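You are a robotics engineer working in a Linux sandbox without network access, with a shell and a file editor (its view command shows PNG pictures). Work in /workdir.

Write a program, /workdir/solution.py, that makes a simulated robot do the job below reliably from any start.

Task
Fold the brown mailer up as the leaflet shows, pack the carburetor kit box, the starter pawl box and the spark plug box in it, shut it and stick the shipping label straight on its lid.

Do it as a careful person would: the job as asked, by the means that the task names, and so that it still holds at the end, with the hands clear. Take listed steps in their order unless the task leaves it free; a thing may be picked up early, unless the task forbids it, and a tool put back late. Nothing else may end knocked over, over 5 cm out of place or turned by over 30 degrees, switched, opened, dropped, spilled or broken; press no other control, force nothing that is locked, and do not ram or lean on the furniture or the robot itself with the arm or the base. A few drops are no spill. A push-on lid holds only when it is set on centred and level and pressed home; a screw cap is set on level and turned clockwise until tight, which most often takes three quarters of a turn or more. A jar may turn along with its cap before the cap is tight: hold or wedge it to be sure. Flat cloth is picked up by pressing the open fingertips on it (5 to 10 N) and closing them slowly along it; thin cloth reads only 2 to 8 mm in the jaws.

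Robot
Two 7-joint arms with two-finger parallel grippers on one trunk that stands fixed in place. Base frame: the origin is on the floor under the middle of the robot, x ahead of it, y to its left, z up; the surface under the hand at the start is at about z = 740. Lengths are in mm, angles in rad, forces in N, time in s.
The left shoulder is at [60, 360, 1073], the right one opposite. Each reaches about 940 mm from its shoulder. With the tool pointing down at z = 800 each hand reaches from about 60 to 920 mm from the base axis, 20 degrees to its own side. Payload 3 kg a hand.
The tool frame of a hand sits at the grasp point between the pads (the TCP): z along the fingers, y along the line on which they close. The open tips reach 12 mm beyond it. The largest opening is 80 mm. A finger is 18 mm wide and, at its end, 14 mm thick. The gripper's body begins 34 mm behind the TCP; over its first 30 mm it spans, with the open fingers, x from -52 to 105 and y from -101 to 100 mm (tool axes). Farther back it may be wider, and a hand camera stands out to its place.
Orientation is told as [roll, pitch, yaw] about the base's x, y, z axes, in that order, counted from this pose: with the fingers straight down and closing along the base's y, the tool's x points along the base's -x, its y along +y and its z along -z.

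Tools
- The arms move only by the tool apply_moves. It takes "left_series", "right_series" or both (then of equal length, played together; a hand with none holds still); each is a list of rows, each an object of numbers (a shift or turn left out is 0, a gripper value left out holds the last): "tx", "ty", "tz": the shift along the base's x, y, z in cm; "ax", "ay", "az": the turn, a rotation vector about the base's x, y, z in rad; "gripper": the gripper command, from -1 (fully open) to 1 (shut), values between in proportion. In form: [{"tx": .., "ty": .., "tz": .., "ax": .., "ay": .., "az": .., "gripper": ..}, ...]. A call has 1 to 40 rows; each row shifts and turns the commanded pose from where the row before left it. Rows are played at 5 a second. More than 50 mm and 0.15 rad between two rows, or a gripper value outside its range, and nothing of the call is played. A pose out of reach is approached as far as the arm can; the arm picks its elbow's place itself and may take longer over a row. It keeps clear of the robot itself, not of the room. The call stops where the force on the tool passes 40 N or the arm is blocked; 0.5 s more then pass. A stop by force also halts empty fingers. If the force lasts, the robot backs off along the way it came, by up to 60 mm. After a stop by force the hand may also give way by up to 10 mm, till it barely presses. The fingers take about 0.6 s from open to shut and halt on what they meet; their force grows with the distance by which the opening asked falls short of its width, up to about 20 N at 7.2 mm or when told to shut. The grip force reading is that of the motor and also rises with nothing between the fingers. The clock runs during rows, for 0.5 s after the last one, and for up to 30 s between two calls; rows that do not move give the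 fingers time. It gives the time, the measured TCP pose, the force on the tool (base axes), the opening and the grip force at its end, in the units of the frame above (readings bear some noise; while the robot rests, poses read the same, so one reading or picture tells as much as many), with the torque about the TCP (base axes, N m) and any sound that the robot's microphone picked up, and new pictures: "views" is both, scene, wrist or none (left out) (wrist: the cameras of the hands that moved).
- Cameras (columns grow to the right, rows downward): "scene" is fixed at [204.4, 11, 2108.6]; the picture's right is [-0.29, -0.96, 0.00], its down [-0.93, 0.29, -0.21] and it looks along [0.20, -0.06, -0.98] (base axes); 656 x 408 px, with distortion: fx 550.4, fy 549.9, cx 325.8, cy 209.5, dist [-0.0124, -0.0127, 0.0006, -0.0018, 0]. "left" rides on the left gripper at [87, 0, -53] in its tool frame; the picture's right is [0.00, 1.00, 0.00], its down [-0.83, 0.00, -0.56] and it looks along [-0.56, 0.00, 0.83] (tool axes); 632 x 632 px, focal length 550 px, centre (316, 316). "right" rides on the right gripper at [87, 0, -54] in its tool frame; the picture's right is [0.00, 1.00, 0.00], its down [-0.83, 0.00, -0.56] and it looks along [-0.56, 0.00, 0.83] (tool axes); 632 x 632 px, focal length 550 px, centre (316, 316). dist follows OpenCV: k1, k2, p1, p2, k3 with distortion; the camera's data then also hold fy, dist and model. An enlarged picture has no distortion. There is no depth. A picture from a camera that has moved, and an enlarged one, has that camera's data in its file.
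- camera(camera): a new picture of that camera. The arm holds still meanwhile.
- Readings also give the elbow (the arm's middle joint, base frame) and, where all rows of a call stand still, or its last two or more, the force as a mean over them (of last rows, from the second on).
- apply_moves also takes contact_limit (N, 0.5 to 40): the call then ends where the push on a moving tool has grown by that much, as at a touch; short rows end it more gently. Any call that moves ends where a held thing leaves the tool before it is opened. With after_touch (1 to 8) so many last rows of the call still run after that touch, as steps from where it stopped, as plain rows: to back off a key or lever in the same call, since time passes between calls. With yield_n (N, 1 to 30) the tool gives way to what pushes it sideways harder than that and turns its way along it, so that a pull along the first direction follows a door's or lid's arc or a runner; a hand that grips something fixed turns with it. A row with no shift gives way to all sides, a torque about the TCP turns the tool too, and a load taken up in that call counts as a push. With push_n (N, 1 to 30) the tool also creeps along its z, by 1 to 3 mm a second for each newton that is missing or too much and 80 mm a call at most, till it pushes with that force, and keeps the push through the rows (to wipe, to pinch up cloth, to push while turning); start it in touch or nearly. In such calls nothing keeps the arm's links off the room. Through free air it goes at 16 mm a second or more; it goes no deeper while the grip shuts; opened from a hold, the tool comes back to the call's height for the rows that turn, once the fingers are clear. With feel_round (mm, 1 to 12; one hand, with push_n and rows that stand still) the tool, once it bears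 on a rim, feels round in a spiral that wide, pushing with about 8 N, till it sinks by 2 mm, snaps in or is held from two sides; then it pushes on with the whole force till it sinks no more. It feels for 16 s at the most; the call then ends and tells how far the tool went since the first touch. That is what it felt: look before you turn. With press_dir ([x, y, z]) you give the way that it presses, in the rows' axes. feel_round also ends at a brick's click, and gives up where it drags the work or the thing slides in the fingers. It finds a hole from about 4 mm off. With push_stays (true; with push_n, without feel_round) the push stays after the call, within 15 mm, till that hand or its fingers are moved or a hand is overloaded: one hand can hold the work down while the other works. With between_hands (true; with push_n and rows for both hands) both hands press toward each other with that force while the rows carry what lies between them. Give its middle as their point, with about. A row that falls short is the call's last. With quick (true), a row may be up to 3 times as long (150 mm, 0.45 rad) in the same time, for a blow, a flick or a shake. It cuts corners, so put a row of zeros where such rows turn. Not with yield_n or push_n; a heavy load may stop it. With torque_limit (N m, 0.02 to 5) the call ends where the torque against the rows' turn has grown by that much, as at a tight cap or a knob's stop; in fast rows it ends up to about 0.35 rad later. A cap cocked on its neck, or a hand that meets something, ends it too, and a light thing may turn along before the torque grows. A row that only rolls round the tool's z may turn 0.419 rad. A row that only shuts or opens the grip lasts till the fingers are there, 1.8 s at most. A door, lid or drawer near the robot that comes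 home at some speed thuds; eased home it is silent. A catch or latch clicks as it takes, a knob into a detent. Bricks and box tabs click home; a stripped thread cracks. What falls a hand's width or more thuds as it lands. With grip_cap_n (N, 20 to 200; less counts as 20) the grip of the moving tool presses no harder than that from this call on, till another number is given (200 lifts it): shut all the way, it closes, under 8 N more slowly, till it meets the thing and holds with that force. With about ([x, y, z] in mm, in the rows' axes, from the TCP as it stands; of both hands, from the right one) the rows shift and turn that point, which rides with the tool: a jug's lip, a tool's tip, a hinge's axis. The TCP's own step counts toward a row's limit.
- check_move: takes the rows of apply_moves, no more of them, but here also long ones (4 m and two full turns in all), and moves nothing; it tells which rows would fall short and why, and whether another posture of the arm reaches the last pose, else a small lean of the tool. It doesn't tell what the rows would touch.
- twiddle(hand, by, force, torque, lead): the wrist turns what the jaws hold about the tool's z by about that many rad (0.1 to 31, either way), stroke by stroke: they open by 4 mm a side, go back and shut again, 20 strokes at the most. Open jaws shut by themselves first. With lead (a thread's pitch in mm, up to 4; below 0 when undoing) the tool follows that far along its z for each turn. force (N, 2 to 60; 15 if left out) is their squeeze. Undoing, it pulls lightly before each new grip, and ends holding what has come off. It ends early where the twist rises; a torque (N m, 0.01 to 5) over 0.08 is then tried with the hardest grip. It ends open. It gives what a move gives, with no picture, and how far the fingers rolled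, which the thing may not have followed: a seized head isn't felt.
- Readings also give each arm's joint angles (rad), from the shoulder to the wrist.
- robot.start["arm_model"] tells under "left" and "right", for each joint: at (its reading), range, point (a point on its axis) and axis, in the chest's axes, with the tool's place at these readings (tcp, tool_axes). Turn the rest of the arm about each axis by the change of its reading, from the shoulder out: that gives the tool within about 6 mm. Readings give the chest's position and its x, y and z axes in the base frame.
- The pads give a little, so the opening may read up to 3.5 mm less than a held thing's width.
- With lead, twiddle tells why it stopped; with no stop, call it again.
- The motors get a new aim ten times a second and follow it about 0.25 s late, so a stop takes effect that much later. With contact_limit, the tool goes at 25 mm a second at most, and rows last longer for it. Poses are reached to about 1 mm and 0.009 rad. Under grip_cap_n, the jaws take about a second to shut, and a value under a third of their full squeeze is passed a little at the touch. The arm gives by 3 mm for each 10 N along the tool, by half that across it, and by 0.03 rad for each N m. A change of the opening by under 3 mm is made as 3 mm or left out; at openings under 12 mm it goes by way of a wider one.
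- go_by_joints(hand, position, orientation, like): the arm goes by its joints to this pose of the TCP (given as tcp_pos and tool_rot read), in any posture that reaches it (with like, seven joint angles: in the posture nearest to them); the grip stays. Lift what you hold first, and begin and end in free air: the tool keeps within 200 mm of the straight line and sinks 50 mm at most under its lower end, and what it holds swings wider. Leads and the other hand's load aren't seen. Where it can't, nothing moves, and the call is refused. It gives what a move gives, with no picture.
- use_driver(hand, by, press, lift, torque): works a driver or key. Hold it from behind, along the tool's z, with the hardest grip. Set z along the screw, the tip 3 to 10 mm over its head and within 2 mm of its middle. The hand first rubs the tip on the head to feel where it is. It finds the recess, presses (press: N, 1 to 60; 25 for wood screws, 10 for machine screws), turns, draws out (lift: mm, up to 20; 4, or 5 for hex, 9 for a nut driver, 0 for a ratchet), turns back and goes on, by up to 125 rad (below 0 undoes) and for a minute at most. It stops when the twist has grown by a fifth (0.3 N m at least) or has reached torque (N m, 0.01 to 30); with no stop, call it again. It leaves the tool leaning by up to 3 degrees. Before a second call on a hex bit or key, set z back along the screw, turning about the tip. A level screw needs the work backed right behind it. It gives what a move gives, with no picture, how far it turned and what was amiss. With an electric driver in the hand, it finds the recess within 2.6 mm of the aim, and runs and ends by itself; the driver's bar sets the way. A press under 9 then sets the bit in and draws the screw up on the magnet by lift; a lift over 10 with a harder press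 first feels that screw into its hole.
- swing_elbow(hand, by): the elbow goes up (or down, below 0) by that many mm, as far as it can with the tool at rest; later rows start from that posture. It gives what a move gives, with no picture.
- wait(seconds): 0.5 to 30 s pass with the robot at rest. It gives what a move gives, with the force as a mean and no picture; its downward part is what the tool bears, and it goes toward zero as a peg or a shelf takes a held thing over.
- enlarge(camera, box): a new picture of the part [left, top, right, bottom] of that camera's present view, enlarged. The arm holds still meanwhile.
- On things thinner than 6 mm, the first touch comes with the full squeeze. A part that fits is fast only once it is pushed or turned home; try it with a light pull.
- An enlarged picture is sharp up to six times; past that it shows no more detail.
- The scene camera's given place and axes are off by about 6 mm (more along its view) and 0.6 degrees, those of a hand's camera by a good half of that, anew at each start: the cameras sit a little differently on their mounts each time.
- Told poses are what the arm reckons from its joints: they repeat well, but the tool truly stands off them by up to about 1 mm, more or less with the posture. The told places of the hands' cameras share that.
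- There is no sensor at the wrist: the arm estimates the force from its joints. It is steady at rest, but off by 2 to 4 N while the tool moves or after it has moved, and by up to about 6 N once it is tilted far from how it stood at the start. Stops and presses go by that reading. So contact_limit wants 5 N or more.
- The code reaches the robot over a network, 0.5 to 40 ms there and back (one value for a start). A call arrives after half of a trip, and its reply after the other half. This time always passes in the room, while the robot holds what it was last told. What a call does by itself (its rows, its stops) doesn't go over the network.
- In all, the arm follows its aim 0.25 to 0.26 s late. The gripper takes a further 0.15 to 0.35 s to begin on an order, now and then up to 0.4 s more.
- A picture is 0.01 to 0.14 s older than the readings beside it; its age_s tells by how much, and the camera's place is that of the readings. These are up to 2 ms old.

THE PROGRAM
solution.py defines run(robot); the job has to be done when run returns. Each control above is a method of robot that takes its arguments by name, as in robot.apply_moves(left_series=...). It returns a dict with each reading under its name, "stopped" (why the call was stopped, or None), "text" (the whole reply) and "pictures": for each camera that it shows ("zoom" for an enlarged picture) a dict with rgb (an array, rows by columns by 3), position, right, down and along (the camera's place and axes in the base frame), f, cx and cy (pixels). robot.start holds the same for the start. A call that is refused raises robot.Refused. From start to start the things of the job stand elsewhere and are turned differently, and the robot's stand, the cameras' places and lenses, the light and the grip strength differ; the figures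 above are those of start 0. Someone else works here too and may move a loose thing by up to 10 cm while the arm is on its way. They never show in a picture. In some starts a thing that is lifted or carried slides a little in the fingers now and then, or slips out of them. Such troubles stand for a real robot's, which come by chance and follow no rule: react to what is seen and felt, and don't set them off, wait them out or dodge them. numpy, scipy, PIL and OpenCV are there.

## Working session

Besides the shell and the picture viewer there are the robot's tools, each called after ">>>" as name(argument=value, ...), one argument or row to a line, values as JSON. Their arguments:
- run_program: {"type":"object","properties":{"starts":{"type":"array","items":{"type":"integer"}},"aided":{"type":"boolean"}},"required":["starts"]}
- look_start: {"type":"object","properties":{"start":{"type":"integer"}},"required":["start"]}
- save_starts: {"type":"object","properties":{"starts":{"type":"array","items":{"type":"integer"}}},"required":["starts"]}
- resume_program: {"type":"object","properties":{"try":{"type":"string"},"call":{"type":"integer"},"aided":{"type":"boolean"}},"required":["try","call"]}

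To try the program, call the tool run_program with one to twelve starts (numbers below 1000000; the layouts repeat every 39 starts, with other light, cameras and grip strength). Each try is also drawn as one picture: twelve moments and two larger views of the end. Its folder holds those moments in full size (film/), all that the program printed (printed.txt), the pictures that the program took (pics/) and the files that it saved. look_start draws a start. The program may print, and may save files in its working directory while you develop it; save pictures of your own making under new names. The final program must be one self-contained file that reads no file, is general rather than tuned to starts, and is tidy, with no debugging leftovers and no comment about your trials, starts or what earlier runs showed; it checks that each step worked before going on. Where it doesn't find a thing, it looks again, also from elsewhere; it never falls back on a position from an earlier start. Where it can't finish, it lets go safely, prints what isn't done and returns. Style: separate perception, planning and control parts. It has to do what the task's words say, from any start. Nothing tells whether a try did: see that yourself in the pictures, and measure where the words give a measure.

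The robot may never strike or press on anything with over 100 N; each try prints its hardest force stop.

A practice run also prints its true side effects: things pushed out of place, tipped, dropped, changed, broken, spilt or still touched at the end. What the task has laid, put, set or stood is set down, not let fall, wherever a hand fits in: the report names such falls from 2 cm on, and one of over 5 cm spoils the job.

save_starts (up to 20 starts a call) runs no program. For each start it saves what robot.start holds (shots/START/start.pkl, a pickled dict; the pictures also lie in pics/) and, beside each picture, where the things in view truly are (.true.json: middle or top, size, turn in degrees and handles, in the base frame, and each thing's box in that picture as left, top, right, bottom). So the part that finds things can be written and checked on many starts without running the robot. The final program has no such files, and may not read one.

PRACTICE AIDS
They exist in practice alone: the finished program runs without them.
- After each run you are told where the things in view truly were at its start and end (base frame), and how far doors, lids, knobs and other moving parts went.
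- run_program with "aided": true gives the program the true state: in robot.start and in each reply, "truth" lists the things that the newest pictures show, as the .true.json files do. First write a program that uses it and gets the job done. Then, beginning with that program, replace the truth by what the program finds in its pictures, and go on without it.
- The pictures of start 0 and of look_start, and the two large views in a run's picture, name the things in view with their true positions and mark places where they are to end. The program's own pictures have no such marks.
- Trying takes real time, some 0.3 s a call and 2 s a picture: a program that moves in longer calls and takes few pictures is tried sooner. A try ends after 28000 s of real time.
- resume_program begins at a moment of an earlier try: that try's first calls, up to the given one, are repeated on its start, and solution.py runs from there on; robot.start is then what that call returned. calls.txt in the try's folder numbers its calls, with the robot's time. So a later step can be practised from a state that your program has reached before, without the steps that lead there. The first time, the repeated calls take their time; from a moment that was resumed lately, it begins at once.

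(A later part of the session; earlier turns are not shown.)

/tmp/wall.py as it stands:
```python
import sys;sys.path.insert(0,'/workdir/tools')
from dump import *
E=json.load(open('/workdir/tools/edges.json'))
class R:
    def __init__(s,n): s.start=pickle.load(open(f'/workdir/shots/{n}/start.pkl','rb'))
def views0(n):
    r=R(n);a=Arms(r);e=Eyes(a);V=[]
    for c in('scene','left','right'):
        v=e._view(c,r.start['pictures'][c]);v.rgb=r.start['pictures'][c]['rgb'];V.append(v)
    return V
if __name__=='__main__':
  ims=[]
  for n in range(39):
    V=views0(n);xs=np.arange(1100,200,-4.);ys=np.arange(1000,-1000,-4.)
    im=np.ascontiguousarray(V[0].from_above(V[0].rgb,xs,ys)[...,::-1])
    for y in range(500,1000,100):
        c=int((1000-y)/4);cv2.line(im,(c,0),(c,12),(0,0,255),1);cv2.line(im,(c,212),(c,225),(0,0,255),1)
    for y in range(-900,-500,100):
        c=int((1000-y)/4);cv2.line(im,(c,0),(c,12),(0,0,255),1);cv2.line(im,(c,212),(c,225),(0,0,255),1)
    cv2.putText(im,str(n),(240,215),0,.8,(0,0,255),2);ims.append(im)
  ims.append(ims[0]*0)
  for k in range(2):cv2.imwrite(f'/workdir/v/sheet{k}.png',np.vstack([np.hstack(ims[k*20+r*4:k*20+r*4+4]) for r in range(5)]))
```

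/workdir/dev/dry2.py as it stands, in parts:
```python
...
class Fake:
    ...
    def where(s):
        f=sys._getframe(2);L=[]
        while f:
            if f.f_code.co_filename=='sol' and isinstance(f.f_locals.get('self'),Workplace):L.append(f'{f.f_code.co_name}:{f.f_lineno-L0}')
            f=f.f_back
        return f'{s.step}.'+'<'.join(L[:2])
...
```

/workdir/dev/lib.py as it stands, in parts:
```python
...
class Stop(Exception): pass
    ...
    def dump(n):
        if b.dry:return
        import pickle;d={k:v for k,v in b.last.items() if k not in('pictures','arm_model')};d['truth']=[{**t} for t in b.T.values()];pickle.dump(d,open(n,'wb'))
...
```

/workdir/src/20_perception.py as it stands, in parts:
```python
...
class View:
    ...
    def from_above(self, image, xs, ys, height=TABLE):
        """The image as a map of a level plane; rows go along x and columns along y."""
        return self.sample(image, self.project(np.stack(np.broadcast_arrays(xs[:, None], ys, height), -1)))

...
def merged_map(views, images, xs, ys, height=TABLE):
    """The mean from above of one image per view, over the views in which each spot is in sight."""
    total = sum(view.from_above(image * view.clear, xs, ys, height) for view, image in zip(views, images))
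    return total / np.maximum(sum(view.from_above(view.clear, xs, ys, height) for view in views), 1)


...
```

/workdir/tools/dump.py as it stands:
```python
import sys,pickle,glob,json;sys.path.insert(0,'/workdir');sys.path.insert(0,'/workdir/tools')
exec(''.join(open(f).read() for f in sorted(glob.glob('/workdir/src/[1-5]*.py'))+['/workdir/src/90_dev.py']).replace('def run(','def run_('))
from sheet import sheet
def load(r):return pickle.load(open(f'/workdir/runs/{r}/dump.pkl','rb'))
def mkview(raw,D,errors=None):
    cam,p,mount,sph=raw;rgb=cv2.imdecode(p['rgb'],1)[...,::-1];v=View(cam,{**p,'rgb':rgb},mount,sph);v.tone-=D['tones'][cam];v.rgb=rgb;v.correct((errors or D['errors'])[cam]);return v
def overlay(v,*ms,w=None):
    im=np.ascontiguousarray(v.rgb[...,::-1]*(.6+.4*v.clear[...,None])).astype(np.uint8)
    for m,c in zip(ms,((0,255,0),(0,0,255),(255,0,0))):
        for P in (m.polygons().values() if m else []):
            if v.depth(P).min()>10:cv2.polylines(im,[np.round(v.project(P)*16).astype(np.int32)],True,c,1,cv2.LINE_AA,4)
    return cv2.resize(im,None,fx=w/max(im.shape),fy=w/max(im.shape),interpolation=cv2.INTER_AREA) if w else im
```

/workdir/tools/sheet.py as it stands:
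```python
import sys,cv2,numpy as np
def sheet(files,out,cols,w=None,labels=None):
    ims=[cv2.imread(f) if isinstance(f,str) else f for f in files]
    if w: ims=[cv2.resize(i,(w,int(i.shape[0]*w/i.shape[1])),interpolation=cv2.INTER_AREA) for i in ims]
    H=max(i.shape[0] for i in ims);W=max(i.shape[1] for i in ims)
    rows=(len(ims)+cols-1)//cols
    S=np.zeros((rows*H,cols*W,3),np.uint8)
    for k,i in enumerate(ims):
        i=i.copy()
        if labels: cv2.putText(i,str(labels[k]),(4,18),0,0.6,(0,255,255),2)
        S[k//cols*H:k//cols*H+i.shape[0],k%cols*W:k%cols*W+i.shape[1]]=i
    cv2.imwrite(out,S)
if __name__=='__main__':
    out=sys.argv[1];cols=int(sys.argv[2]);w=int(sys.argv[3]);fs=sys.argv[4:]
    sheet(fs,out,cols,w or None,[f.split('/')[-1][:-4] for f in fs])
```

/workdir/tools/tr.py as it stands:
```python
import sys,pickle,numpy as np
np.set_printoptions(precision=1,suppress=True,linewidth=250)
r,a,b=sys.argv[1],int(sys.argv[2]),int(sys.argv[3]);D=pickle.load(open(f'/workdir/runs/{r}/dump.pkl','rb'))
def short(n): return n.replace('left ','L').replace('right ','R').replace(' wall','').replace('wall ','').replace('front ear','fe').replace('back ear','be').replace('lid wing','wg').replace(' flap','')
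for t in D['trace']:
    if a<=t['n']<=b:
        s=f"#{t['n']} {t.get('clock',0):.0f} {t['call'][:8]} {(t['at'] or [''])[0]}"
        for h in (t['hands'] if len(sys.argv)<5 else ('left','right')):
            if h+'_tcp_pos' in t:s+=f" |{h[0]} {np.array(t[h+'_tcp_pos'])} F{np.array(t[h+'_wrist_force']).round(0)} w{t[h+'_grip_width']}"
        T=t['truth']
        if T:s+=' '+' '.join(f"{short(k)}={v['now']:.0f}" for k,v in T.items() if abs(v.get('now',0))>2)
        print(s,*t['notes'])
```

```bash
cd /workdir; for r in 67 70; do echo == $r; grep -v '^#[0-9]* [0-9]*s true' runs/077_start$r/log.txt | cut -c1-230 | head -24; done; python3 - <<'E'
import pickle,glob,numpy as np
from scipy.spatial.transform import Rotation as R
np.set_printoptions(precision=2,suppress=True,linewidth=250)
for r in sorted(glob.glob('runs/07[0-7]_*')):
    try:D=pickle.load(open(f'{r}/dump.pkl','rb'))
    except Exception: continue
    def d(t):
        A=R.from_euler('xyz',t['left_tool_rot']).as_matrix()@np.diag([-1,1,-1]);return np.linalg.norm(t['left_tcp_pos']-207*A[:,2]-(60,360,1073))
    T=[t for t in D['trace'] if 'left_elbow' in t and t['at'] and any('box' in a for a in t['at'])]
    if T:
        t=min(T,key=d)
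        if d(t)<345:print(r,round(d(t)),t['n'],t['at'][0],t['left_tcp_pos'],np.degrees(t['left_tool_rot']).round(),np.array(t['left_joint angles']),t['notes'])
E
```

```text
== 67
#0 0s --- 0 find the things
#27 38s --- 1 slide the blank to the table's edge
#61 94s REFUSED go_by_joints left [315.8 251.9 889.7] it found no way there; nothing moved
#63 96s REFUSED go_by_joints left [315.8 251.9 889.7] it found no way there; nothing moved
#64 96s REFUSED go_by_joints left [343.  266.7 900.5] it found no way there; nothing moved
#65 97s ['go_round:1753'] left hand out of reach, approached as far as the arm can: row 4 (row 4: the arm would meet the robot's body; short by 4.
#68 98s ['pick_box:1972'] left hand out of reach, approached as far as the arm can: row 1 (row 1: the arm would meet the robot's body; short by 25
#68 98s FAILED a pose is out of reach
#69 98s ['back_off:1853'] left hand out of reach, approached as far as the arm can: row 1 (row 1: the arm would meet the robot's body; short by 34
#70 99s ['back_off:1853'] left hand out of reach, approached as far as the arm can: row 1 (row 1: the arm would meet the robot's body; short by 4.
#80 108s --- 1 slide the blank to the table's edge
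#87 118s REFUSED go_by_joints left [315.4 253.8 889.7] it found no way there; nothing moved
#89 120s REFUSED go_by_joints left [315.4 253.8 889.7] it found no way there; nothing moved
#90 120s REFUSED go_by_joints left [342.  268.4 900. ] it found no way there; nothing moved
#91 121s ['go_round:1753'] left hand out of reach, approached as far as the arm can: row 4 (row 4: the arm would meet the robot's body; short by 8.
#94 122s ['pick_box:1972'] left hand out of reach, approached as far as the arm can: row 1 (row 1: the arm would meet the robot's body; short by 17
#94 122s FAILED a pose is out of reach
#95 122s ['back_off:1853'] left hand out of reach, approached as far as the arm can: row 1 (row 1: the arm would meet the robot's body; short by 34
#96 123s ['back_off:1853'] left hand out of reach, approached as far as the arm can: row 1 (row 1: the arm would meet the robot's body; short by 8.
#106 132s --- 1 slide the blank to the table's edge
#113 142s REFUSED go_by_joints left [315.6 253.5 889.7] it found no way there; nothing moved
#115 144s REFUSED go_by_joints left [315.6 253.5 889.7] it found no way there; nothing moved
#116 144s REFUSED go_by_joints left [342.3 268.1 900.4] it found no way there; nothing moved
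#117 145s ['go_round:1753'] left hand out of reach, approached as far as the arm can: row 4 (row 4: the arm would meet the robot's body; short by 6.
== 70
#0 0s --- 0 find the things
#24 36s --- 1 slide the blank to the table's edge
#59 99s REFUSED go_by_joints left [342.7 284.  889.7] it found no way there; nothing moved
#61 101s REFUSED go_by_joints left [342.7 284.  889.7] it found no way there; nothing moved
#63 102s REFUSED go_by_joints left [342.7 284.  889.7] it found no way there; nothing moved
#67 106s ['pick_box:1972'] left hand out of reach, approached as far as the arm can: row 5 (row 5: joint 4 at its end (1 is at the shoulder); short
#67 106s FAILED a pose is out of reach
#68 106s ['back_off:1853'] STOP stopped in row 1 (left hand): the arm was blocked (arm near the robot's body); the commanded pose is now the measured one
#71 110s ['let_go:1835'] left hand out of reach, approached as far as the arm can: row 1 (row 1: joint 4 at its end (1 is at the shoulder); short
#80 118s --- 1 slide the blank to the table's edge
#85 126s REFUSED go_by_joints left [340.7 283.3 889.7] it found no way there; nothing moved
#87 127s REFUSED go_by_joints left [340.7 283.3 889.7] it found no way there; nothing moved
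#89 128s REFUSED go_by_joints left [340.7 283.3 889.7] it found no way there; nothing moved
#93 132s ['pick_box:1972'] left hand out of reach, approached as far as the arm can: row 5 (row 5: joint 4 at its end (1 is at the shoulder); short
#93 132s FAILED a pose is out of reach
#94 133s ['back_off:1853'] STOP stopped in row 1 (left hand): the arm was blocked (arm near the robot's body); the commanded pose is now the measured one
#97 136s ['let_go:1835'] left hand out of reach, approached as far as the arm can: row 1 (row 1: joint 4 at its end (1 is at the shoulder); short
#100 139s ['withdraw:1840'] left hand out of reach, approached as far as the arm can: row 1 (row 1: joint 4 at its end (1 is at the shoulder); short
#104 139s --- 1 slide the blank to the table's edge
#110 147s REFUSED go_by_joints left [340.2 283.3 889.7] it found no way there; nothing moved
#112 149s REFUSED go_by_joints left [340.2 283.3 889.7] it found no way there; nothing moved
#114 150s REFUSED go_by_joints left [340.2 283.3 889.7] it found no way there; nothing moved
#118 154s ['pick_box:1972'] left hand out of reach, approached as far as the arm can: row 5 (row 5: joint 4 at its end (1 is at the shoulder); short
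#118 154s FAILED a pose is out of reach
runs/070_start14 323 34 go_round:1526 [352.7, 225.2, 884.0] [  0.   0. -27.] [-1.63  0.73  1.82  2.88 -1.08  0.83  0.69] []
runs/070_start2 326 39 pick_box:1741 [374.6, 275.8, 864.5] [ -0.  -0. -76.] [-1.88  0.39  1.93  2.91 -0.8   0.52 -0.53] []
runs/071_start14 323 41 pick_box:1893 [352.8, 224.4, 864.0] [  0.   0. -28.] [-1.75  0.37  1.98  2.92 -0.77  0.5   0.48] []
runs/071_start2 327 40 pick_box:1893 [374.8, 274.5, 864.3] [ -0.   0. -76.] [-1.87  0.39  1.93  2.91 -0.8   0.52 -0.52] []
runs/073_start14 323 45 pick_box:1972 [352.8, 224.7, 861.8] [ -0.   0. -28.] [-1.74  0.36  1.97  2.92 -0.76  0.49  0.47] []
runs/077_start67 281 68 pick_box:1972 [318.9, 254.0, 891.6] [-0.  0. 17.] [-1.98  0.72  2.08  3.02 -0.95  0.78  1.31] ["left hand out of reach, approached as far as the arm can: row 1 (row 1: the arm would meet the robot's body; short by 25"]
runs/077_start70 291 141 go_round:1753 [340.1, 283.3, 889.2] [  0.   0. -53.] [-2.04  0.69  2.04  2.99 -0.96  0.77 -0.01] []
```

```bash
cd /workdir; for r in 44 55 39; do echo == $r; sed -n '/--- 18/,$p' runs/077_start$r/log.txt | cut -c1-200 | grep -v 's true' | head -14; done; cat /tmp/labshots.py; python3 - <<'E'
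import pickle,glob,numpy as np
np.set_printoptions(precision=1,suppress=True,linewidth=250)
for r in ('077_start44','077_start55','077_start39'):
    D=pickle.load(open(f'runs/{r}/dump.pkl','rb'));print(r);k=0
    for t in D['trace']:
        if t['at'] and (t['at'][-1].startswith('lay_label') and not any(a.startswith(('take','show')) for a in t['at']) or t['at'][-1].startswith('press_label') and (k:=k+1)<5):
            L=t['truth'].get('shipping label')
            print(t['n'],round(t['clock']),t['call'][:6],t['at'][0],*[f"{h[0]}{np.array(t[h+'_tcp_pos'])} F{np.array(t[h+'_wrist_force']).round()} w{t[h+'_grip_width']}" for h in ('left','right')],L and (L['centre'],L['yaw']),t['notes'])
E
```

```text
== 44
#586 907s --- 18 lay the label on the lid
#594 917s print take_label [1.03, -0.5, 1.0, 0.0] true [0.1 0.5 0. ] 0.0
#599 926s print take_label [0.1, -25.18, 4.62, 2.0] true [-0.2 19.3 97. ] 0.0
#610 937s print show_label [0.82, -2.64, 7.96, 1.0] true [-0.1  4.7 -5. ] 0.1
#622 957s --- 19 press the label on
#640 981s print label_offset [0.17, -33.15, 36.93, 1.0] true [237.4  62.4  63. ] -36.7
#640 981s FAILED the label is not on the lid
#650 989s --- 19 press the label on
#671 1020s print label_offset [0.17, -33.38, 38.86, 2.0] true [237.2  54.1  63. ] -68.4
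#671 1020s FAILED the label is not on the lid
#681 1028s --- 19 press the label on
#702 1059s print label_offset [0.17, -33.19, 39.43, 1.0] true [238.5  43.2  63. ] -71.3
#702 1059s FAILED the label is not on the lid
#712 1067s --- 19 press the label on
== 55
#550 855s --- 18 lay the label on the lid
#560 865s print take_label [1.12, -1.5, 0.5, 0.0] true [-0.7  0.   0. ] 0.0
#565 874s print take_label [0.14, -25.18, 4.62, 2.0] true [-0.3 21.  97. ] 0.0
#575 884s print show_label [0.99, 1.6, 5.47, -1.0] true [-0.7  4.5 -5.1] -0.7
#587 903s --- 19 press the label on
#605 927s print label_offset [0.19, -29.91, 34.03, -1.0] true [236.4  18.3  63. ] -27.9
#605 927s FAILED the label is not on the lid
#615 936s --- 19 press the label on
#637 966s print label_offset [0.19, -40.65, 36.8, 1.0] true [234.9  15.   63. ] -41.3
#637 966s FAILED the label is not on the lid
#647 975s --- 19 press the label on
#669 1008s print label_offset [0.17, -40.66, 37.3, 1.0] true [237.7  16.3  63. ] -28.1
#669 1008s FAILED the label is not on the lid
#679 1016s --- 19 press the label on
== 39
#516 825s --- 18 lay the label on the lid
#523 832s REFUSED go_by_joints right [ 440.3 -319.1  942.1] it found no way there; nothing moved
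#525 834s REFUSED go_by_joints right [ 440.3 -319.1  942.1] it found no way there; nothing moved
#527 836s REFUSED go_by_joints right [ 440.3 -319.1  942.1] it found no way there; nothing moved
#529 837s print take_label [1.12, 0.0, 0.0, 0.0] true [1.8 0.8 0. ] -0.5
#534 846s print take_label [0.11, -24.58, 4.57, 1.0] true [ 1.  20.1 98. ] -0.5
#544 856s print show_label [1.0, 1.42, 4.53, 1.0] true [ 1.   4.2 -5.5] 0.2
#556 876s --- 19 press the label on
#574 900s print label_offset [1.44, -1.0, 0.0, 0.0] true [-1.8 -0.7 -2. ] -1.4
import sys;sys.path.insert(0,'/workdir/tools')
from dump import *
r=sys.argv[1];D=load(r);ns=[int(x) for x in sys.argv[2].split(',')]
S={n:raw for n,raw in D['shots']}
ims=[cv2.resize(cv2.imdecode(S[n][1]['rgb'],1),(400,400),interpolation=cv2.INTER_AREA) for n in ns]
sheet(ims,'/workdir/v/lab.png',4,None,ns)
077_start44
614 939 apply_ lay_label:2318 l[530.  -53.6 992.6] F[-1. -0.  2.] w27.7 r[399.7 -52.2 912.3] F[ 3. -0.  2.] w0.2 ([434.0, -54.0, 870.0], -92.0) []
615 942 apply_ lay_label:2320 l[530.  -53.7 992.6] F[-1.  0.  1.] w27.7 r[372.1 -51.  836.1] F[3. 0. 3.] w0.2 ([420.0, -53.0, 821.0], -92.0) []
616 945 apply_ lay_label:2321 l[470.1 -52.2 823.9] F[-2.  1. -0.] w27.7 r[372.1 -50.8 836.2] F[1. 1. 2.] w0.2 ([420.0, -52.0, 821.0], -92.0) []
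617 947 apply_ lay_label:2322 l[470.4 -52.1 821.2] F[-3.  1. 12.] w27.7 r[372.2 -50.8 836.3] F[2. 0. 2.] w0.2 ([420.0, -52.0, 821.0], -92.0) []
618 948 apply_ lay_label:2322 l[470.4 -52.1 821.2] F[-2.  2. 13.] w27.7 r[372.2 -50.8 836.3] F[2. 0. 2.] w0.2 ([420.0, -52.0, 821.0], -92.0) []
619 952 apply_ lay_label:2323 l[470.4 -52.1 821.2] F[-2.  2. 12.] w27.7 r[315.2 -49.3 867.9] F[3. 1. 1.] w16.2 ([355.0, -51.0, 833.0], -93.0) []
620 954 apply_ lay_label:2324 l[470.4 -52.2 821.2] F[-1.  2. 11.] w27.7 r[315.  -49.6 978.7] F[2. 1. 1.] w16.2 ([344.0, -51.0, 932.0], -92.0) []
621 955 go_by_ stand_by:1748 l[470.4 -52.2 821.2] F[-2.  0. 13.] w27.7 r[ 405.1 -172.1  951.7] F[1. 0. 1.] w16.2 ([415.0, -175.0, 896.0], -92.0) []
622 957 go_by_ stand_by:1748 l[470.4 -52.2 821.2] F[-1. -1. 11.] w27.7 r[ 485.7 -282.2  927.3] F[2. 1. 1.] w16.2 ([485.0, -293.0, 872.0], -110.0) []
623 958 apply_ press_label:2341 l[459.1 -51.7 821. ] F[4. 1. 7.] w27.7 r[ 485.9 -282.3  927.3] F[2. 1. 1.] w16.2 ([479.0, -292.0, 871.0], -125.0) []
624 960 apply_ press_label:2342 l[458.5 -51.7 820.8] F[2. 2. 7.] w27.8 r[ 485.8 -282.2  927.4] F[2. 0. 1.] w16.2 ([479.0, -291.0, 871.0], -120.0) []
625 962 apply_ press_label:2341 l[441.1 -51.6 820.6] F[ 0. -0.  1.] w27.7 r[ 485.9 -282.3  927.4] F[1. 0. 1.] w16.2 ([479.0, -292.0, 871.0], -124.0) []
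626 964 apply_ press_label:2342 l[441.3 -51.5 820.1] F[-2.  1.  7.] w27.8 r[ 485.8 -282.2  927.4] F[1. 0. 1.] w16.2 ([479.0, -292.0, 871.0], -130.0) []
077_start55
579 886 apply_ lay_label:2318 l[595.1 -50.7 992.4] F[-0.  1. -1.] w27.9 r[469.3 -46.4 910.4] F[2. 1. 3.] w0.3 ([504.0, -46.0, 869.0], -91.0) []
580 889 apply_ lay_label:2320 l[595.1 -50.6 992.4] F[-1.  1. -1.] w27.9 r[440.9 -45.5 834.2] F[2. 2. 2.] w0.3 ([489.0, -46.0, 819.0], -91.0) []
581 891 apply_ lay_label:2321 l[537.6 -48.4 823.6] F[-1.  1.  1.] w27.9 r[441.  -45.6 834.4] F[1. 2. 2.] w0.3 ([489.0, -46.0, 819.0], -91.0) []
582 893 apply_ lay_label:2322 l[538.1 -48.6 823.4] F[-3.  5. 12.] w27.9 r[441.1 -45.6 834.5] F[3. 2. 2.] w0.3 ([489.0, -46.0, 819.0], -91.0) []
583 894 apply_ lay_label:2322 l[537.9 -48.6 823.4] F[-0. -2. 12.] w27.9 r[441.  -45.6 834.4] F[2. 2. 2.] w0.3 ([489.0, -46.0, 819.0], -91.0) []
584 898 apply_ lay_label:2323 l[537.8 -48.5 823.4] F[-0. -2. 12.] w27.9 r[384.2 -44.5 865.7] F[1. 0. 1.] w16.2 ([425.0, -45.0, 831.0], -91.0) []
585 900 apply_ lay_label:2324 l[537.8 -48.5 823.4] F[-1.  1. 12.] w27.9 r[384.3 -44.7 976.7] F[0. 1. 3.] w16.2 ([414.0, -44.0, 929.0], -91.0) []
586 901 go_by_ stand_by:1748 l[537.9 -48.5 823.4] F[-1.  1. 13.] w27.9 r[ 438.8 -168.1  950.8] F[-1.  2.  2.] w16.2 ([449.0, -166.0, 896.0], -90.0) []
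587 903 go_by_ stand_by:1748 l[537.9 -48.5 823.4] F[-1.  1. 12.] w27.9 r[ 487.6 -278.7  927.5] F[1. 2. 2.] w16.2 ([481.0, -275.0, 873.0], -96.0) []
588 904 apply_ press_label:2341 l[528.4 -46.  823.4] F[ 5.  2. 13.] w27.9 r[ 487.6 -278.2  927.5] F[0. 2. 2.] w16.2 ([485.0, -276.0, 873.0], -118.0) []
589 906 apply_ press_label:2342 l[527.  -45.9 823.5] F[2. 2. 8.] w27.9 r[ 487.6 -278.2  927.5] F[0. 2. 2.] w16.2 ([487.0, -278.0, 872.0], -130.0) []
590 907 apply_ press_label:2341 l[509.3 -49.2 822.9] F[2. 1. 7.] w27.9 r[ 487.7 -278.2  927.5] F[0. 2. 2.] w16.2 ([487.0, -278.0, 872.0], -130.0) []
591 910 apply_ press_label:2342 l[509.3 -49.2 822.9] F[ 4. -0.  7.] w27.9 r[ 487.6 -278.3  927.4] F[0. 3. 2.] w16.2 ([487.0, -279.0, 872.0], -130.0) []
077_start39
548 859 apply_ lay_label:2318 l[547.1  18.  992. ] F[ 3.  1. -2.] w27.6 r[420.8  24.  909.9] F[-3. -1.  2.] w0.2 ([454.0, 22.0, 869.0], -92.0) []
549 862 apply_ lay_label:2320 l[547.1  18.  992. ] F[ 3.  0. -1.] w27.6 r[392.5  24.7 834. ] F[-0.  0.  2.] w0.2 ([440.0, 22.0, 820.0], -92.0) []
550 864 apply_ lay_label:2321 l[489.   19.6 823.5] F[ 1. -1. -0.] w27.6 r[392.3  24.5 833.9] F[-1. -0.  1.] w0.2 ([440.0, 22.0, 819.0], -92.0) []
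551 866 apply_ lay_label:2322 l[489.1  19.5 822.6] F[-0.  0. 10.] w27.6 r[392.5  24.6 834. ] F[-1.  0.  1.] w0.2 ([440.0, 22.0, 820.0], -92.0) []
552 868 apply_ lay_label:2322 l[489.1  19.4 822.6] F[ 0.  0. 10.] w27.6 r[392.5  24.6 834. ] F[-1.  0.  1.] w0.2 ([440.0, 22.0, 820.0], -92.0) []
553 871 apply_ lay_label:2323 l[489.2  19.4 822.5] F[ 0.  1. 12.] w27.6 r[335.9  26.1 865.4] F[-0. -1. -1.] w16.4 ([435.0, 22.0, 807.0], -92.0) []
554 873 apply_ lay_label:2324 l[489.2  19.4 822.5] F[ 1.  2. 12.] w27.6 r[336.3  25.5 976. ] F[-4.  0.  0.] w16.4 ([435.0, 22.0, 807.0], -92.0) []
555 875 go_by_ stand_by:1748 l[489.3  19.3 822.5] F[ 0.  2. 13.] w27.6 r[403.2 -92.7 951.5] F[-0. -1. -2.] w16.4 ([435.0, 22.0, 807.0], -92.0) []
556 876 go_by_ stand_by:1748 l[489.3  19.3 822.5] F[ 1.  3. 12.] w27.6 r[ 469.4 -210.5  927.2] F[0. 1. 0.] w16.4 ([435.0, 22.0, 807.0], -92.0) []
557 877 apply_ press_label:2341 l[480.   19.7 823.3] F[ 7.  1. 13.] w27.6 r[ 469.6 -210.8  927.4] F[0. 2. 0.] w16.4 ([435.0, 22.0, 806.0], -92.0) []
558 880 apply_ press_label:2342 l[478.5  19.9 823. ] F[ 6. -1.  8.] w27.6 r[ 469.6 -210.7  927.4] F[0. 2. 0.] w16.4 ([435.0, 22.0, 806.0], -92.0) []
559 881 apply_ press_label:2341 l[459.2  19.5 822.3] F[ 7. -3.  3.] w27.2 r[ 469.7 -210.8  927.3] F[0. 2. 0.] w16.4 ([432.0, 22.0, 806.0], -93.0) []
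560 883 apply_ press_label:2342 l[459.1  19.4 822.2] F[ 6. -0.  7.] w27.4 r[ 469.6 -210.7  927.4] F[0. 2. 1.] w16.4 ([432.0, 22.0, 806.0], -93.0) []
```

```bash
cd /workdir; sed -n '/--- 16/,/--- 18/p' runs/077_start55/log.txt | cut -c1-260; python3 tools/tr.py 077_start55 480 530 b | cut -c1-260; python3 - <<'E'
import pickle
D=pickle.load(open('runs/077_start39/dump.pkl','rb'))
print([t['truth']['shipping label'] for t in D['trace'] if 'shipping label' in t['truth']][-1])
E
```

```text
#439 698s --- 16 fold the tuck flap
#445 703s true 425.3 -40.0 -91.1 front=89 back=90 lid=-30 Rfe=84 Rbe=88 Router=90 Rtop=89 Rinner=90 Rwg=87 Lfe=90 Lbe=89 Louter=90 Ltop=87 Linner=92 Lwg=87 | miss [ 0.1  0.5 -0.2] {}
#456 716s true 425.3 -39.5 -91.1 front=89 back=90 lid=-30 Rfe=84 Rbe=88 Router=90 Rtop=89 Rinner=90 Rwg=87 Lfe=90 Lbe=89 Louter=91 Ltop=86 Linner=92 Lwg=87 | miss [ 0.2 -0.4 -0.1] {}
#465 733s true 424.7 -39.0 -90.6 front=90 back=91 lid=-29 tuck=63 Rfe=84 Rbe=90 Router=90 Rtop=89 Rinner=90 Rwg=87 Lfe=90 Lbe=89 Louter=91 Ltop=87 Linner=92 Lwg=87 | miss [ 3.4 -1.9 -0.6] {}
#465 733s --- 17 shut the lid
#473 749s ['tuck_in:2250'] STOP stopped in row 5 (right hand): the force on the tool passed its limit at 40 N (the readings are from after the stop); the commanded pose is now the me
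#473 749s FAILED stopped in row 5 (right hand): the force on the tool passed its limit at 40 N (the readings are from after the stop); the commanded pose is now the measured one
#474 751s ['back_off:1853'] STOP stopped in row 5 (left hand): the held thing left the tool; the commanded pose is now the measured one
#492 775s true 466.0 -36.0 -92.3 front=91 back=91 lid=-29 tuck=76 Rfe=90 Rbe=90 Router=90 Rtop=89 Rinner=91 Rwg=87 Lfe=90 Lbe=90 Louter=90 Ltop=87 Linner=92 Lwg=87 | miss [ 2.5 -0.2 -0.3] {'tuck': -20, 'Rfe': -6, 'Rwg': -7}
#492 775s --- 17 shut the lid
#498 785s true 466.3 -35.6 -92.3 front=89 back=90 lid=29 tuck=76 Rfe=90 Rbe=88 Router=90 Rtop=89 Rinner=91 Rwg=87 Lfe=90 Lbe=89 Louter=90 Ltop=87 Linner=92 Lwg=87 | miss [ 2.1 -0.1 -0.4] {'tuck': -20, 'Rfe': -6, 'Rwg': -8}
#508 801s ['tuck_in:2250'] STOP stopped in row 6 (right hand): the force on the tool passed its limit at 40 N (the readings are from after the stop); the commanded pose is now the me
#508 801s FAILED stopped in row 6 (right hand): the force on the tool passed its limit at 40 N (the readings are from after the stop); the commanded pose is now the measured one
#523 821s true 486.0 -29.0 -91.1 front=90 back=90 lid=41 tuck=76 Rfe=90 Rbe=88 Router=90 Rtop=88 Rinner=91 Rwg=88 Lfe=90 Lbe=90 Louter=90 Ltop=87 Linner=93 Lwg=88 | miss [ 1.6 -0.4 -0.2] {'tuck': -6, 'Rfe': -6, 'Rwg': -9}
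#523 821s --- 17 shut the lid
#529 828s true 485.7 -29.0 -91.1 front=91 back=91 lid=41 tuck=76 Rfe=90 Rbe=88 Router=90 Rtop=88 Rinner=91 Rwg=88 Lfe=90 Lbe=89 Louter=90 Ltop=87 Linner=92 Lwg=88 | miss [ 2.2 -0.1 -0.2] {'tuck': -5, 'Rfe': -6, 'Rwg': -9}
#550 855s true 485.3 -28.0 -91.1 front=89 back=90 lid=91 tuck=89 Rfe=90 Rbe=88 Router=90 Rtop=88 Rinner=91 Rwg=89 Lfe=90 Lbe=89 Louter=90 Ltop=86 Linner=93 Lwg=89 | miss [ 1.4 -0.2 -0.2] {'lid': -3, 'Rfe': -6, 'Rwg': -10}
#550 855s --- 18 lay the label on the lid
#480 764 apply_mo let_go:1833 |l [573.8 -29.5 958.8] F[ 0.  0. -0.] w80.1 |r [ 398.  -192.2  867.6] F[1. 2. 1.] w63.9 Rwg=87 Rtop=89 lid=29 Router=90 Rinner=91 tuck=76 Rbe=90 Lwg=87 front=89 back=90
#481 765 apply_mo withdraw:1840 |l [573.8 -29.6 958.7] F[ 0.  0. -0.] w80.1 |r [ 398.  -193.2  929.7] F[-1.  2.  0.] w63.9 lid=29 Rwg=87 tuck=76 Rtop=89 Lwg=87 Router=90 Rinner=91 back=90 Rbe=90 Ltop=87
#482 767 go_by_jo go_round:1753 |l [573.3 -29.6 958.4] F[-0.  1. -0.] w80.1 |r [ 439.9 -306.8  930.2] F[-1.  3.  1.] w63.9 lid=29 tuck=76 Lwg=87 Rwg=87 back=90 Ltop=87 Rtop=89 Lbe=90 Rbe=90 Linner=92
#483 769 go_by_jo go_round:1753 |l [573.6 -29.2 958.9] F[-0.  1. -1.] w80.1 |r [ 487.  -292.3  926.9] F[1. 2. 2.] w63.9 lid=29 tuck=76 Lwg=87 Rwg=87 back=90 Rtop=89 Ltop=87 Lbe=90 Router=90 Rbe=90
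#484 770 apply_mo withdraw:1840 |l [573.8 -30.1 973.7] F[-0.  0. -1.] w80.1 |r [ 487.1 -292.4  926.9] F[2. 1. 2.] w63.9 lid=29 tuck=76 Lwg=87 Rwg=87 Rtop=89 back=90 Ltop=87 Router=90 Rbe=90 Rinner=91
#485 771 go_by_jo go_round:1753 |l [573.9  96.8 973.9] F[-1. -1. -1.] w80.1 |r [ 487.  -292.2  927. ] F[1. 1. 2.] w63.9 Lwg=87 Rwg=87 lid=29 tuck=76 Ltop=87 Rtop=89 Lbe=90 Router=90 Rbe=90 Rinner=91
#486 772 go_by_jo go_round:1753 |l [574.1 224.2 974. ] F[-1.  1. -1.] w80.1 |r [ 487.1 -292.1  926.9] F[1. 2. 2.] w63.9 Rwg=87 Rtop=89 Router=90 Rbe=90 Rinner=91 Lwg=87 Ltop=87 tuck=76 lid=29
#487 774 go_by_jo go_round:1753 |l [484.1 224.  934. ] F[-1.  1.  0.] w80.1 |r [ 486.7 -292.2  927. ] F[1. 1. 2.] w63.9 Rwg=87 Lwg=87 Rtop=89 Ltop=87 Router=90 Rbe=90 Rinner=91 Louter=90 Linner=92 Lbe=90
#488 775 go_by_jo go_round:1753 |l [469.9 210.6 927.2] F[-1. -0.  1.] w80.1 |r [ 486.9 -292.4  926.9] F[1. 2. 2.] w63.9 Lwg=87 Rwg=87 Ltop=87 Rtop=89 Louter=90 Linner=92 Lbe=90 Router=90 Rbe=90 Rinner=91
#489 0 camera look_again:1706 Lwg=87 Rwg=87 Ltop=87 Rtop=89 Louter=90 Linner=92 Lbe=90 Router=90 Rbe=90 Rinner=91 tuck=76
#490 0 enlarge look_again:1706 Lwg=87 Rwg=87 Ltop=87 Rtop=89 Louter=90 Linner=92 Lfe=90 Lbe=90 Router=90 Rbe=90 Rinner=91
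#491 0 camera look_again:1706 Lwg=87 Rwg=87 Ltop=87 Rtop=89 Louter=90 Linner=92 Lfe=90 Router=90 Rinner=91 Rfe=90 tuck=76
#492 0 camera look_again:1706 Lwg=87 Rwg=87 Ltop=87 Rtop=89 Louter=90 Linner=92 Lfe=90 Router=90 Rinner=91 Rfe=90 tuck=76
#493 782 apply_mo hold_rim:2217 |l [470.  210.6 927.2] F[-1. -0.  1.] w80.1 |r [ 486.9 -292.5  926.9] F[1. 2. 2.] w39.9 Lwg=87 Rwg=87 Ltop=87 Rtop=89 Louter=90 Linner=92 Lfe=90 Router=90 Rinner=91 Rfe=90 tuck=76
#494 784 go_by_jo hold_rim:2217 |l [470.  210.6 927.2] F[-1. -0.  1.] w80.1 |r [ 451.  -216.7  889. ] F[0. 0. 2.] w39.9 Rwg=87 Rtop=89 Router=90 Rinner=91 Rfe=90 Lwg=87 tuck=76 lid=29 Ltop=87 Louter=90 Linner=92 Lfe=90
#495 785 go_by_jo hold_rim:2217 |l [469.9 210.5 927.2] F[-2. -1.  0.] w80.1 |r [ 427.3 -165.7  863.6] F[-2.  4.  2.] w39.9 Rwg=87 Rtop=89 Rfe=90 Router=90 Rinner=91 tuck=76 lid=29 front=89 Lwg=87 back=90 Ltop=87 Louter=90
#496 0 enlarge confirm:1718 Rwg=87 Rtop=89 Rfe=90 Router=90 Rinner=91 tuck=76 lid=29 front=89 Lwg=87 back=90 Ltop=87 Louter=90
#497 0 camera confirm:1718 Rwg=87 Rtop=89 Rfe=90 Router=90 Rinner=91 tuck=76 lid=29 front=89 Lwg=87 back=90 Ltop=87 Louter=90
#498 0 camera confirm:1718 Rwg=87 Rtop=89 Rfe=90 Router=90 Rinner=91 tuck=76 lid=29 front=89 Lwg=87 back=90 Ltop=87
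#499 787 apply_mo hold_rim:2219 |l [470.  210.6 927.1] F[-1. -1.  1.] w80.1 |r [ 437.5 -145.6  824.2] F[0. 1. 2.] w39.9 Rtop=89 Rwg=87 Rfe=90 Router=90 Rinner=91 front=89 lid=29 tuck=76 back=90 Lwg=87 Ltop=87
#500 789 apply_mo hold_rim:2220 |l [469.8 210.6 927.3] F[-1. -1.  1.] w80.1 |r [ 437.9 -146.4  812.7] F[-2.  2. 17.] w39.9 Rtop=89 Rfe=90 Router=90 Rinner=91 Rwg=87 front=89 lid=29 tuck=76 back=90 Lwg=87 Ltop=87
#501 790 apply_mo hold_rim:2220 |l [469.8 210.6 927.3] F[-1. -1.  1.] w80.1 |r [ 438.  -145.6  812.5] F[-1.  1. 16.] w39.9 Rtop=89 Rfe=90 Router=90 Rinner=91 Rwg=87 front=89 lid=29 tuck=76 back=90 Lwg=87 Ltop=87
#502 791 apply_mo tuck_in:2241 |l [469.6 210.6 927.4] F[-1. -1.  1.] w62.1 |r [ 438.  -145.6  812.5] F[-1.  1. 19.] w39.9 Rtop=89 Rfe=90 Router=90 Rinner=91 Rwg=87 front=89 lid=29 tuck=76 back=90 Lwg=87 Ltop=87
#503 792 go_by_jo tuck_in:2241 |l [472.4 102.1 954.3] F[-0.  1. -0.] w62.1 |r [ 438.  -145.7  812.5] F[-0.  2. 17.] w39.9 Rtop=89 Rfe=90 Router=90 Rinner=91 Rwg=87 Lwg=87 front=89 lid=29 tuck=76 back=90 Ltop=87
#504 794 go_by_jo tuck_in:2241 |l [475.4 -21.3 984.5] F[-0.  1.  0.] w62.1 |r [ 438.  -145.7  812.5] F[-0.  2. 18.] w39.9 Rtop=89 Rfe=90 Router=90 Rinner=91 Rwg=87 tuck=76 front=89 lid=29 back=90 Lwg=87 Ltop=87
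#505 795 go_by_jo tuck_in:2241 |l [472.4 -22.1 945.5] F[ 0. -1.  1.] w62.1 |r [ 438.  -145.7  812.5] F[-1.  1. 18.] w39.9 Rtop=89 Rfe=90 Router=90 Rinner=91 tuck=76 Rwg=87 lid=29 Lwg=87 front=89 back=90 Ltop=87
#506 798 apply_mo tuck_in:2244 |l [451.1 -20.5 875.3] F[-2. -0.  3.] w43.5 |r [ 438.1 -145.6  812.4] F[ 0.  2. 16.] w39.9 tuck=115 Rtop=89 Rwg=89 Rfe=90 lid=46 Router=90 Rinner=91 Lwg=88 Ltop=87 front=90 Linner=93
#507 800 apply_mo tuck_in:2246 |l [432.  -20.  835.1] F[-1. -3.  3.] w41.1 |r [ 438.1 -145.6  812.4] F[-0.  2. 17.] w39.9 tuck=120 Rtop=89 Rwg=89 Rfe=90 lid=70 Router=90 Rinner=91 front=90 Lwg=89 Ltop=87 Lfe=90
#508 801 apply_mo tuck_in:2250 |l [422.7 -18.6 833.5] F[-0. -2.  3.] w56.4 |r [ 437.5 -144.   812.6] F[-2.  2.  1.] w39.9 tuck=111 Rtop=89 Rwg=89 lid=69 Rfe=90 Router=90 Rinner=91 front=89 Lwg=89 Ltop=87 Lfe=90 STOP stopped in row 6 (right hand): the force on 
#509 803 apply_mo back_off:1853 |l [433.  -20.2 834.9] F[-2. -1.  3.] w42.6 |r [ 437.4 -144.8  812. ] F[0. 2. 3.] w39.9 tuck=112 Rtop=88 Rwg=89 Rfe=90 lid=70 Router=90 Rinner=91 front=91 Lwg=89 Ltop=87 Lfe=90
#510 806 apply_mo back_off:1853 |l [452.4 -21.2 874.7] F[-2. -1.  0.] w43.8 |r [ 437.5 -144.7  812. ] F[-1.  3.  1.] w39.9 tuck=91 Rfe=90 Rtop=88 Rwg=88 lid=51 Router=90 Rinner=91 Lwg=88 front=91 Ltop=87 Linner=93
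#511 809 apply_mo back_off:1853 |l [473.6 -21.8 944.4] F[-2.  0. -2.] w63.0 |r [ 437.4 -144.7  811.9] F[0. 3. 1.] w39.9 Rfe=90 Rtop=88 Rwg=88 Router=90 Rinner=91 tuck=76 lid=41 front=91 Lwg=88 back=91 Ltop=87
#512 810 apply_mo let_go:1833 |l [473.5 -21.8 944.3] F[-2.  0. -1.] w63.0 |r [ 437.4 -144.7  812. ] F[0. 3. 1.] w63.9 Rfe=90 Rtop=88 Rwg=88 Router=90 Rinner=91 tuck=76 lid=41 front=91 Lwg=88 Ltop=87 back=91
#513 812 apply_mo let_go:1835 |l [473.6 -21.8 944.3] F[-2. -0. -1.] w63.0 |r [ 435.8 -187.5  866.9] F[-2.  3. -1.] w63.9 tuck=76 Rwg=88 lid=41 Rtop=88 Rfe=90 Router=90 Rinner=91 Lwg=88 Ltop=87 front=91 back=91
#514 814 apply_mo let_go:1833 |l [473.5 -21.9 944.3] F[-2.  0. -1.] w80.1 |r [ 436.1 -187.6  867.2] F[-1.  3. -1.] w63.9 tuck=76 Rwg=88 lid=41 Rtop=88 Rfe=90 Router=90 Rinner=91 Lwg=88 Ltop=87 front=91 back=91
#515 815 apply_mo withdraw:1840 |l [473.4 -22.  944.4] F[-3. -0. -0.] w80.1 |r [ 437.  -186.8  930.2] F[0. 3. 2.] w63.9 tuck=76 lid=41 Rwg=88 Lwg=88 Rtop=88 Ltop=87 Rfe=90 Router=90 Rinner=91 front=91 back=91
#516 817 go_by_jo go_round:1753 |l [473.4 -21.5 944.4] F[-0.  1.  1.] w80.1 |r [ 486.8 -286.7  927.3] F[0. 1. 1.] w63.9 tuck=76 lid=41 Lwg=88 Rwg=88 Ltop=87 Rtop=88 front=91 back=91 Linner=93 Louter=90 Lfe=90
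#517 818 apply_mo withdraw:1840 |l [472.9 -21.7 959.5] F[-0. -1. -1.] w80.1 |r [ 487.  -287.   927.1] F[0. 1. 1.] w63.9 tuck=76 lid=41 Lwg=88 Rwg=88 Ltop=87 Rtop=88 front=91 back=91 Linner=93 Louter=90 Lfe=90
#518 820 go_by_jo go_round:1753 |l [472.3  88.8 944.2] F[-1. -2. -0.] w80.1 |r [ 487.  -286.6  927.1] F[0. 1. 1.] w63.9 Lwg=88 tuck=76 Ltop=87 lid=41 Louter=90 Linner=93 Lfe=90 Lbe=90 Rwg=88 Rtop=88 front=91
#519 821 go_by_jo go_round:1753 |l [470.8 215.4 927.3] F[-0. -1. -0.] w80.1 |r [ 486.9 -286.5  927.2] F[-1. -1.  1.] w63.9 Lwg=88 Ltop=87 Rwg=88 Rtop=88 Louter=90 Lfe=90 Linner=93 Lbe=90 Router=90 Rinner=91 Rfe=90
#520 0 camera look_again:1706 Lwg=88 Ltop=87 Rwg=88 Rtop=88 Louter=90 Lfe=90 Linner=93 Lbe=90 Router=90 Rinner=91 Rfe=90
#521 0 enlarge look_again:1706 Lwg=88 Ltop=87 Rwg=88 Rtop=88 Louter=90 Lfe=90 Linner=93 Lbe=90 Router=90 Rinner=91 Rfe=90
#522 0 camera look_again:1706 Lwg=88 Ltop=87 Rwg=88 Rtop=88 Louter=90 Lfe=90 Linner=93 Lbe=90 Router=90 Rinner=91 Rfe=90 tuck=76
#523 0 camera look_again:1706 Lwg=88 Ltop=87 Rwg=88 Rtop=88 Louter=90 Lfe=90 Linner=93 Router=90 Rinner=91 Rfe=90 tuck=76 lid=41
#524 824 apply_mo hold_rim:2217 |l [470.8 215.3 927.3] F[-1. -1. -0.] w80.1 |r [ 486.9 -287.1  927.1] F[ 0. -1.  1.] w39.9 Lwg=88 Ltop=87 Rwg=88 Rtop=88 Louter=90 Lfe=90 Linner=93 Router=90 Rinner=91 Rfe=90 tuck=76 lid=41
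#525 826 go_by_jo hold_rim:2217 |l [470.8 215.5 927.3] F[-0. -1. -0.] w80.1 |r [ 462.4 -201.   885.2] F[0. 2. 2.] w39.9 Rwg=88 Rtop=88 Router=90 Rfe=90 Rinner=91 tuck=76 lid=41 Lwg=88 Ltop=87 front=91 Louter=90 Lfe=90 Linner=93
#526 828 go_by_jo hold_rim:2217 |l [470.8 215.4 927.3] F[-1. -2.  0.] w80.1 |r [ 449.8 -158.6  863.8] F[-0.  2.  1.] w39.9 Rwg=88 Rtop=88 Rfe=90 Router=90 Rinner=91 tuck=76 lid=41 front=91 Lwg=88 back=91 Ltop=87 Louter=90 Lfe=90
#527 0 enlarge confirm:1718 Rwg=88 Rtop=88 Rfe=90 Router=90 Rinner=91 tuck=76 lid=41 front=91 Lwg=88 back=91 Ltop=87 Louter=90 Lfe=90
#528 0 camera confirm:1718 Rwg=88 Rtop=88 Rfe=90 Router=90 Rinner=91 tuck=76 lid=41 front=91 Lwg=88 back=91 Ltop=87 Louter=90 Lfe=90
#529 0 camera confirm:1718 Rwg=88 Rtop=88 Rfe=90 Router=90 Rinner=91 tuck=76 lid=41 front=91 Lwg=88 back=91 Ltop=87 Louter=90
#530 830 apply_mo hold_rim:2219 |l [470.7 215.3 927.4] F[-1. -1.  0.] w80.1 |r [ 459.9 -139.8  824.4] F[0. 2. 3.] w39.9 Rtop=88 Rwg=88 Rfe=90 Router=90 Rinner=91 lid=41 tuck=76 front=91 back=91 Lwg=88 Ltop=87 Linner=93
{'name': 'shipping label', 'centre': [432.0, 22.0, 806.0], 'size': [76.0, 100.0, 0.0], 'yaw': -93.0, 'tilt': 2, 'foot_top_z': [804.0, 808.0], 'n': 574}
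```

```bash
cd /workdir; cat > /tmp/end.py <<'E'
import sys;sys.path.insert(0,'/workdir/tools');sys.path.insert(0,'/tmp')
from dump import *
from wall import views0
def table_end(views,th=.5):
    xs,ys=np.arange(480,960,8.0),np.arange(400,900,4.0)
    grey=merged_map(views,[np.where(v.tone[...,0]-v.tone[...,2]<th,1,-1).astype(np.float32) for v in views],xs,ys).mean(0)
    return int(ys[np.argmax(np.cumsum(grey-0.02))])
def prof(V):
    xs,ys=np.arange(480,960,8.0),np.arange(500,860,20.0)
    v=V[0];w=v.from_above(v.tone[...,0]-v.tone[...,2],xs,ys);c=v.from_above(v.clear,xs,ys)>.9
    return ' '.join('  .' if c[:,j].sum()<2 else f'{np.median(w[c[:,j],j])*100:3.0f}' for j in range(len(ys)))
for n in range(39):
    V=views0(n);print(n,[table_end(V,t) for t in(.4,.5,.6)],prof(V))
for r in sorted(glob.glob('/workdir/runs/07[7]_*')):
    r=r.split('/')[-1];D=load(r)
    if len(D['shots'])<12:continue
    V=[mkview(s[1],D) for s in D['shots'][:12]]
    print(r,int(r.split('start')[1])%39,[table_end(V,t) for t in(.4,.5,.6)],prof(V[5:]))
E
python3 /tmp/end.py
```

```text
0 [708, 712, 712]   4   5   7   8  11  10  10  10  11  10  12  66  59  47   .   .   .   .
1 [716, 716, 716]  11  11  12  13  13  13  14  14  15  14  14  64  76  72  65  60  62  63
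2 [716, 716, 716]   4   3   3   2   2   2   3   4   4   4   5   .   .   .   .   .   .   .
3 [664, 664, 668]   .   .   .   .   .   .   .   5  11  72  68  59  57  59  60  61   .   .
4 [728, 728, 896]   3   3   4   5   6   7   7   7   8   8   9   9  67  63  59  57  57  58
5 [592, 592, 592]   7   8   8   9   9  78  73  67  59  61  60  60  61  65   .   .   .   .
6 [532, 532, 532]   .   .   .   .   .   .   .  61  57  56  61  62  63  65   .   .   .   .
7 [716, 716, 896]   5   5   5   6   6   6   7   6   6   8   8  56  63  57  58  59  60  61
8 [612, 612, 612]  -7 -11   .   .   .   .   .   .   .   .   .   .   .   .   .   .   .   .
9 [512, 512, 896]   4   .   .   .   .   .   .   .   .   .   .   .   .   .   .   .  57  59
10 [660, 660, 664]   4   5   5   5   5   6   6   7  22  70  65  59  57  58  60  61  61   .
11 [672, 672, 672]   .   .   .   .   .   .   .   6   8  71  67  61  58  58  59  60  60  60
12 [536, 536, 536]   .   .   .   .   .   .   .   .   .  58  64  65  65  63  63  60  58  57
13 [692, 692, 696]   4   5   6   6   7   8   8   9   9  10  65  65  61  58  59  60  61  60
14 [668, 668, 668]   8   8   9   9  10  10  10  10  11  74  68  63  62  60  61  61  59  60
15 [616, 616, 896]   3   4   4   4   5   5  51  61  56  55  55  56  55  54  53  52  54  53
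16 [676, 676, 676]   7   6   7  10   9   9   9   9  10   .   .   .   .   .   .   .   .   .
17 [592, 596, 896]   1   1   1   1   2  55  53  57  58  62   .  60   .   .  53  56  57  58
18 [556, 556, 556]   .   .   .   .   .   .   .   .   .   .   .   .   .   .   .  59  61   .
19 [656, 660, 660]   5   6   6   7   7   8   9  10  46   .   .   .   .   .   .   .   .   .
20 [748, 752, 752]   4   4   5   5   5   6   6   7   7   7   8   8  10  67  67  61  59  59
21 [556, 556, 652]   6   6   6  37  59  54  51  51   .   .   .   .   .   .   .   .   .   .
22 [612, 612, 616]   6   6   6   6   7   7  71  68  59  58  59  63  66  58   .   .   .   .
23 [756, 760, 896]   4   5   5   6   6   7   7   8   8   8   9   9   9  46  65  61  58  58
24 [656, 656, 768]   5   5   6   6   6   7   7   8  62  64  60  57  58  59  58   .   .   .
25 [592, 592, 732]   .   .   .   .   .   .   .   .   .  61  59  58  61  61  61  60  60  61
26 [604, 604, 896]   4   4   4   4   .   .   .   .   .  54  54  57  60  58  57  58  58  59
27 [768, 768, 768]   2   3   3   3   3   4   4   5   5   5   6   6   7   7   .   .   .   .
28 [460, 460, 460]   .   .   .   .   .   .   .   .   .   .   .   .   .   .   .   .   .   .
29 [656, 656, 660]   7   7   6   6   6   7   7   8  50  64   .   .   .   .   .   .   .   .
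30 [700, 700, 700]   4   5   6   7   7   8   8   8   9   9  37  68  63  59  58   .   .   .
31 [676, 676, 680]   .   4   5   5   6  11  13  12  14  53  67  65  63  61  62  60  56  52
32 [652, 652, 652]  14  16  16  16  15  15  15  15  81  73  69  66  66  68  67  65   .   .
33 [720, 724, 896]   3   3   3   4   4   4   4   4   5   5   6  17  63  55  52  54  56  57
34 [712, 712, 896]   4   5   5   6   6   7   7   8   8   8   9  65  62  58  58  58  59  59
35 [676, 680, 784]   2   2   3   3   4   4   4   5   6  40  57  55  54  56  50   .   .   .
36 [548, 548, 548]   7   7   8   .   .   .   .   .   .   .   .   .   .   .   .   .   .   .
37 [676, 680, 876]   2   2   3   3   3   3   4   4   4  43  57  56  55  55  55  57  57  56
38 [624, 624, 896]   4   4   5   5   5   6  17  62  58  57  57  57  57  58  57  56  56  56
077_start39 0 [672, 672, 672]   6   6   7   7   7   8   8  10  11   .   .   .   .   .   .   .   .   .
077_start40 1 [704, 704, 708]   8  10  10  10  10  11  12  12  12  12  14  75  71  64  60  61  62  61
077_start44 5 [604, 604, 604]   8   8   8   9   9  13  74  68  61  58  58  59  59  59  58  59  58  58
077_start49 10 [656, 656, 836]   6   6   6   6   6   7   7   7  62  64  59  55  57  56  58   2   .   .
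077_start50 11 [620, 620, 620]   7   7   7   8   8   9   .   .   .   .   .   .   .   .   .   .   .   .
077_start55 16 [700, 704, 896]   6   7   7   7   7   8   8   8   9   9  19  65  60  58  58  58  58  59
077_start67 28 [604, 604, 608]   8   8   8   8   9  12  66  63  59  59  60  62  63  62  61  62  62  62
077_start70 31 [652, 652, 652]   6   6   6   7   7   8   8   8  76  68  62  57  58  59   .   .   .   .
077_start76 37 [656, 656, 896]   5   5   5   6   6   6   7   7  57  61  57  56  56  56  57  56  56  56
077_start77 38 [608, 608, 896]   7   7   8   8   8  11  63  58  56  56  57  58  58  58  57  58  57  57
```

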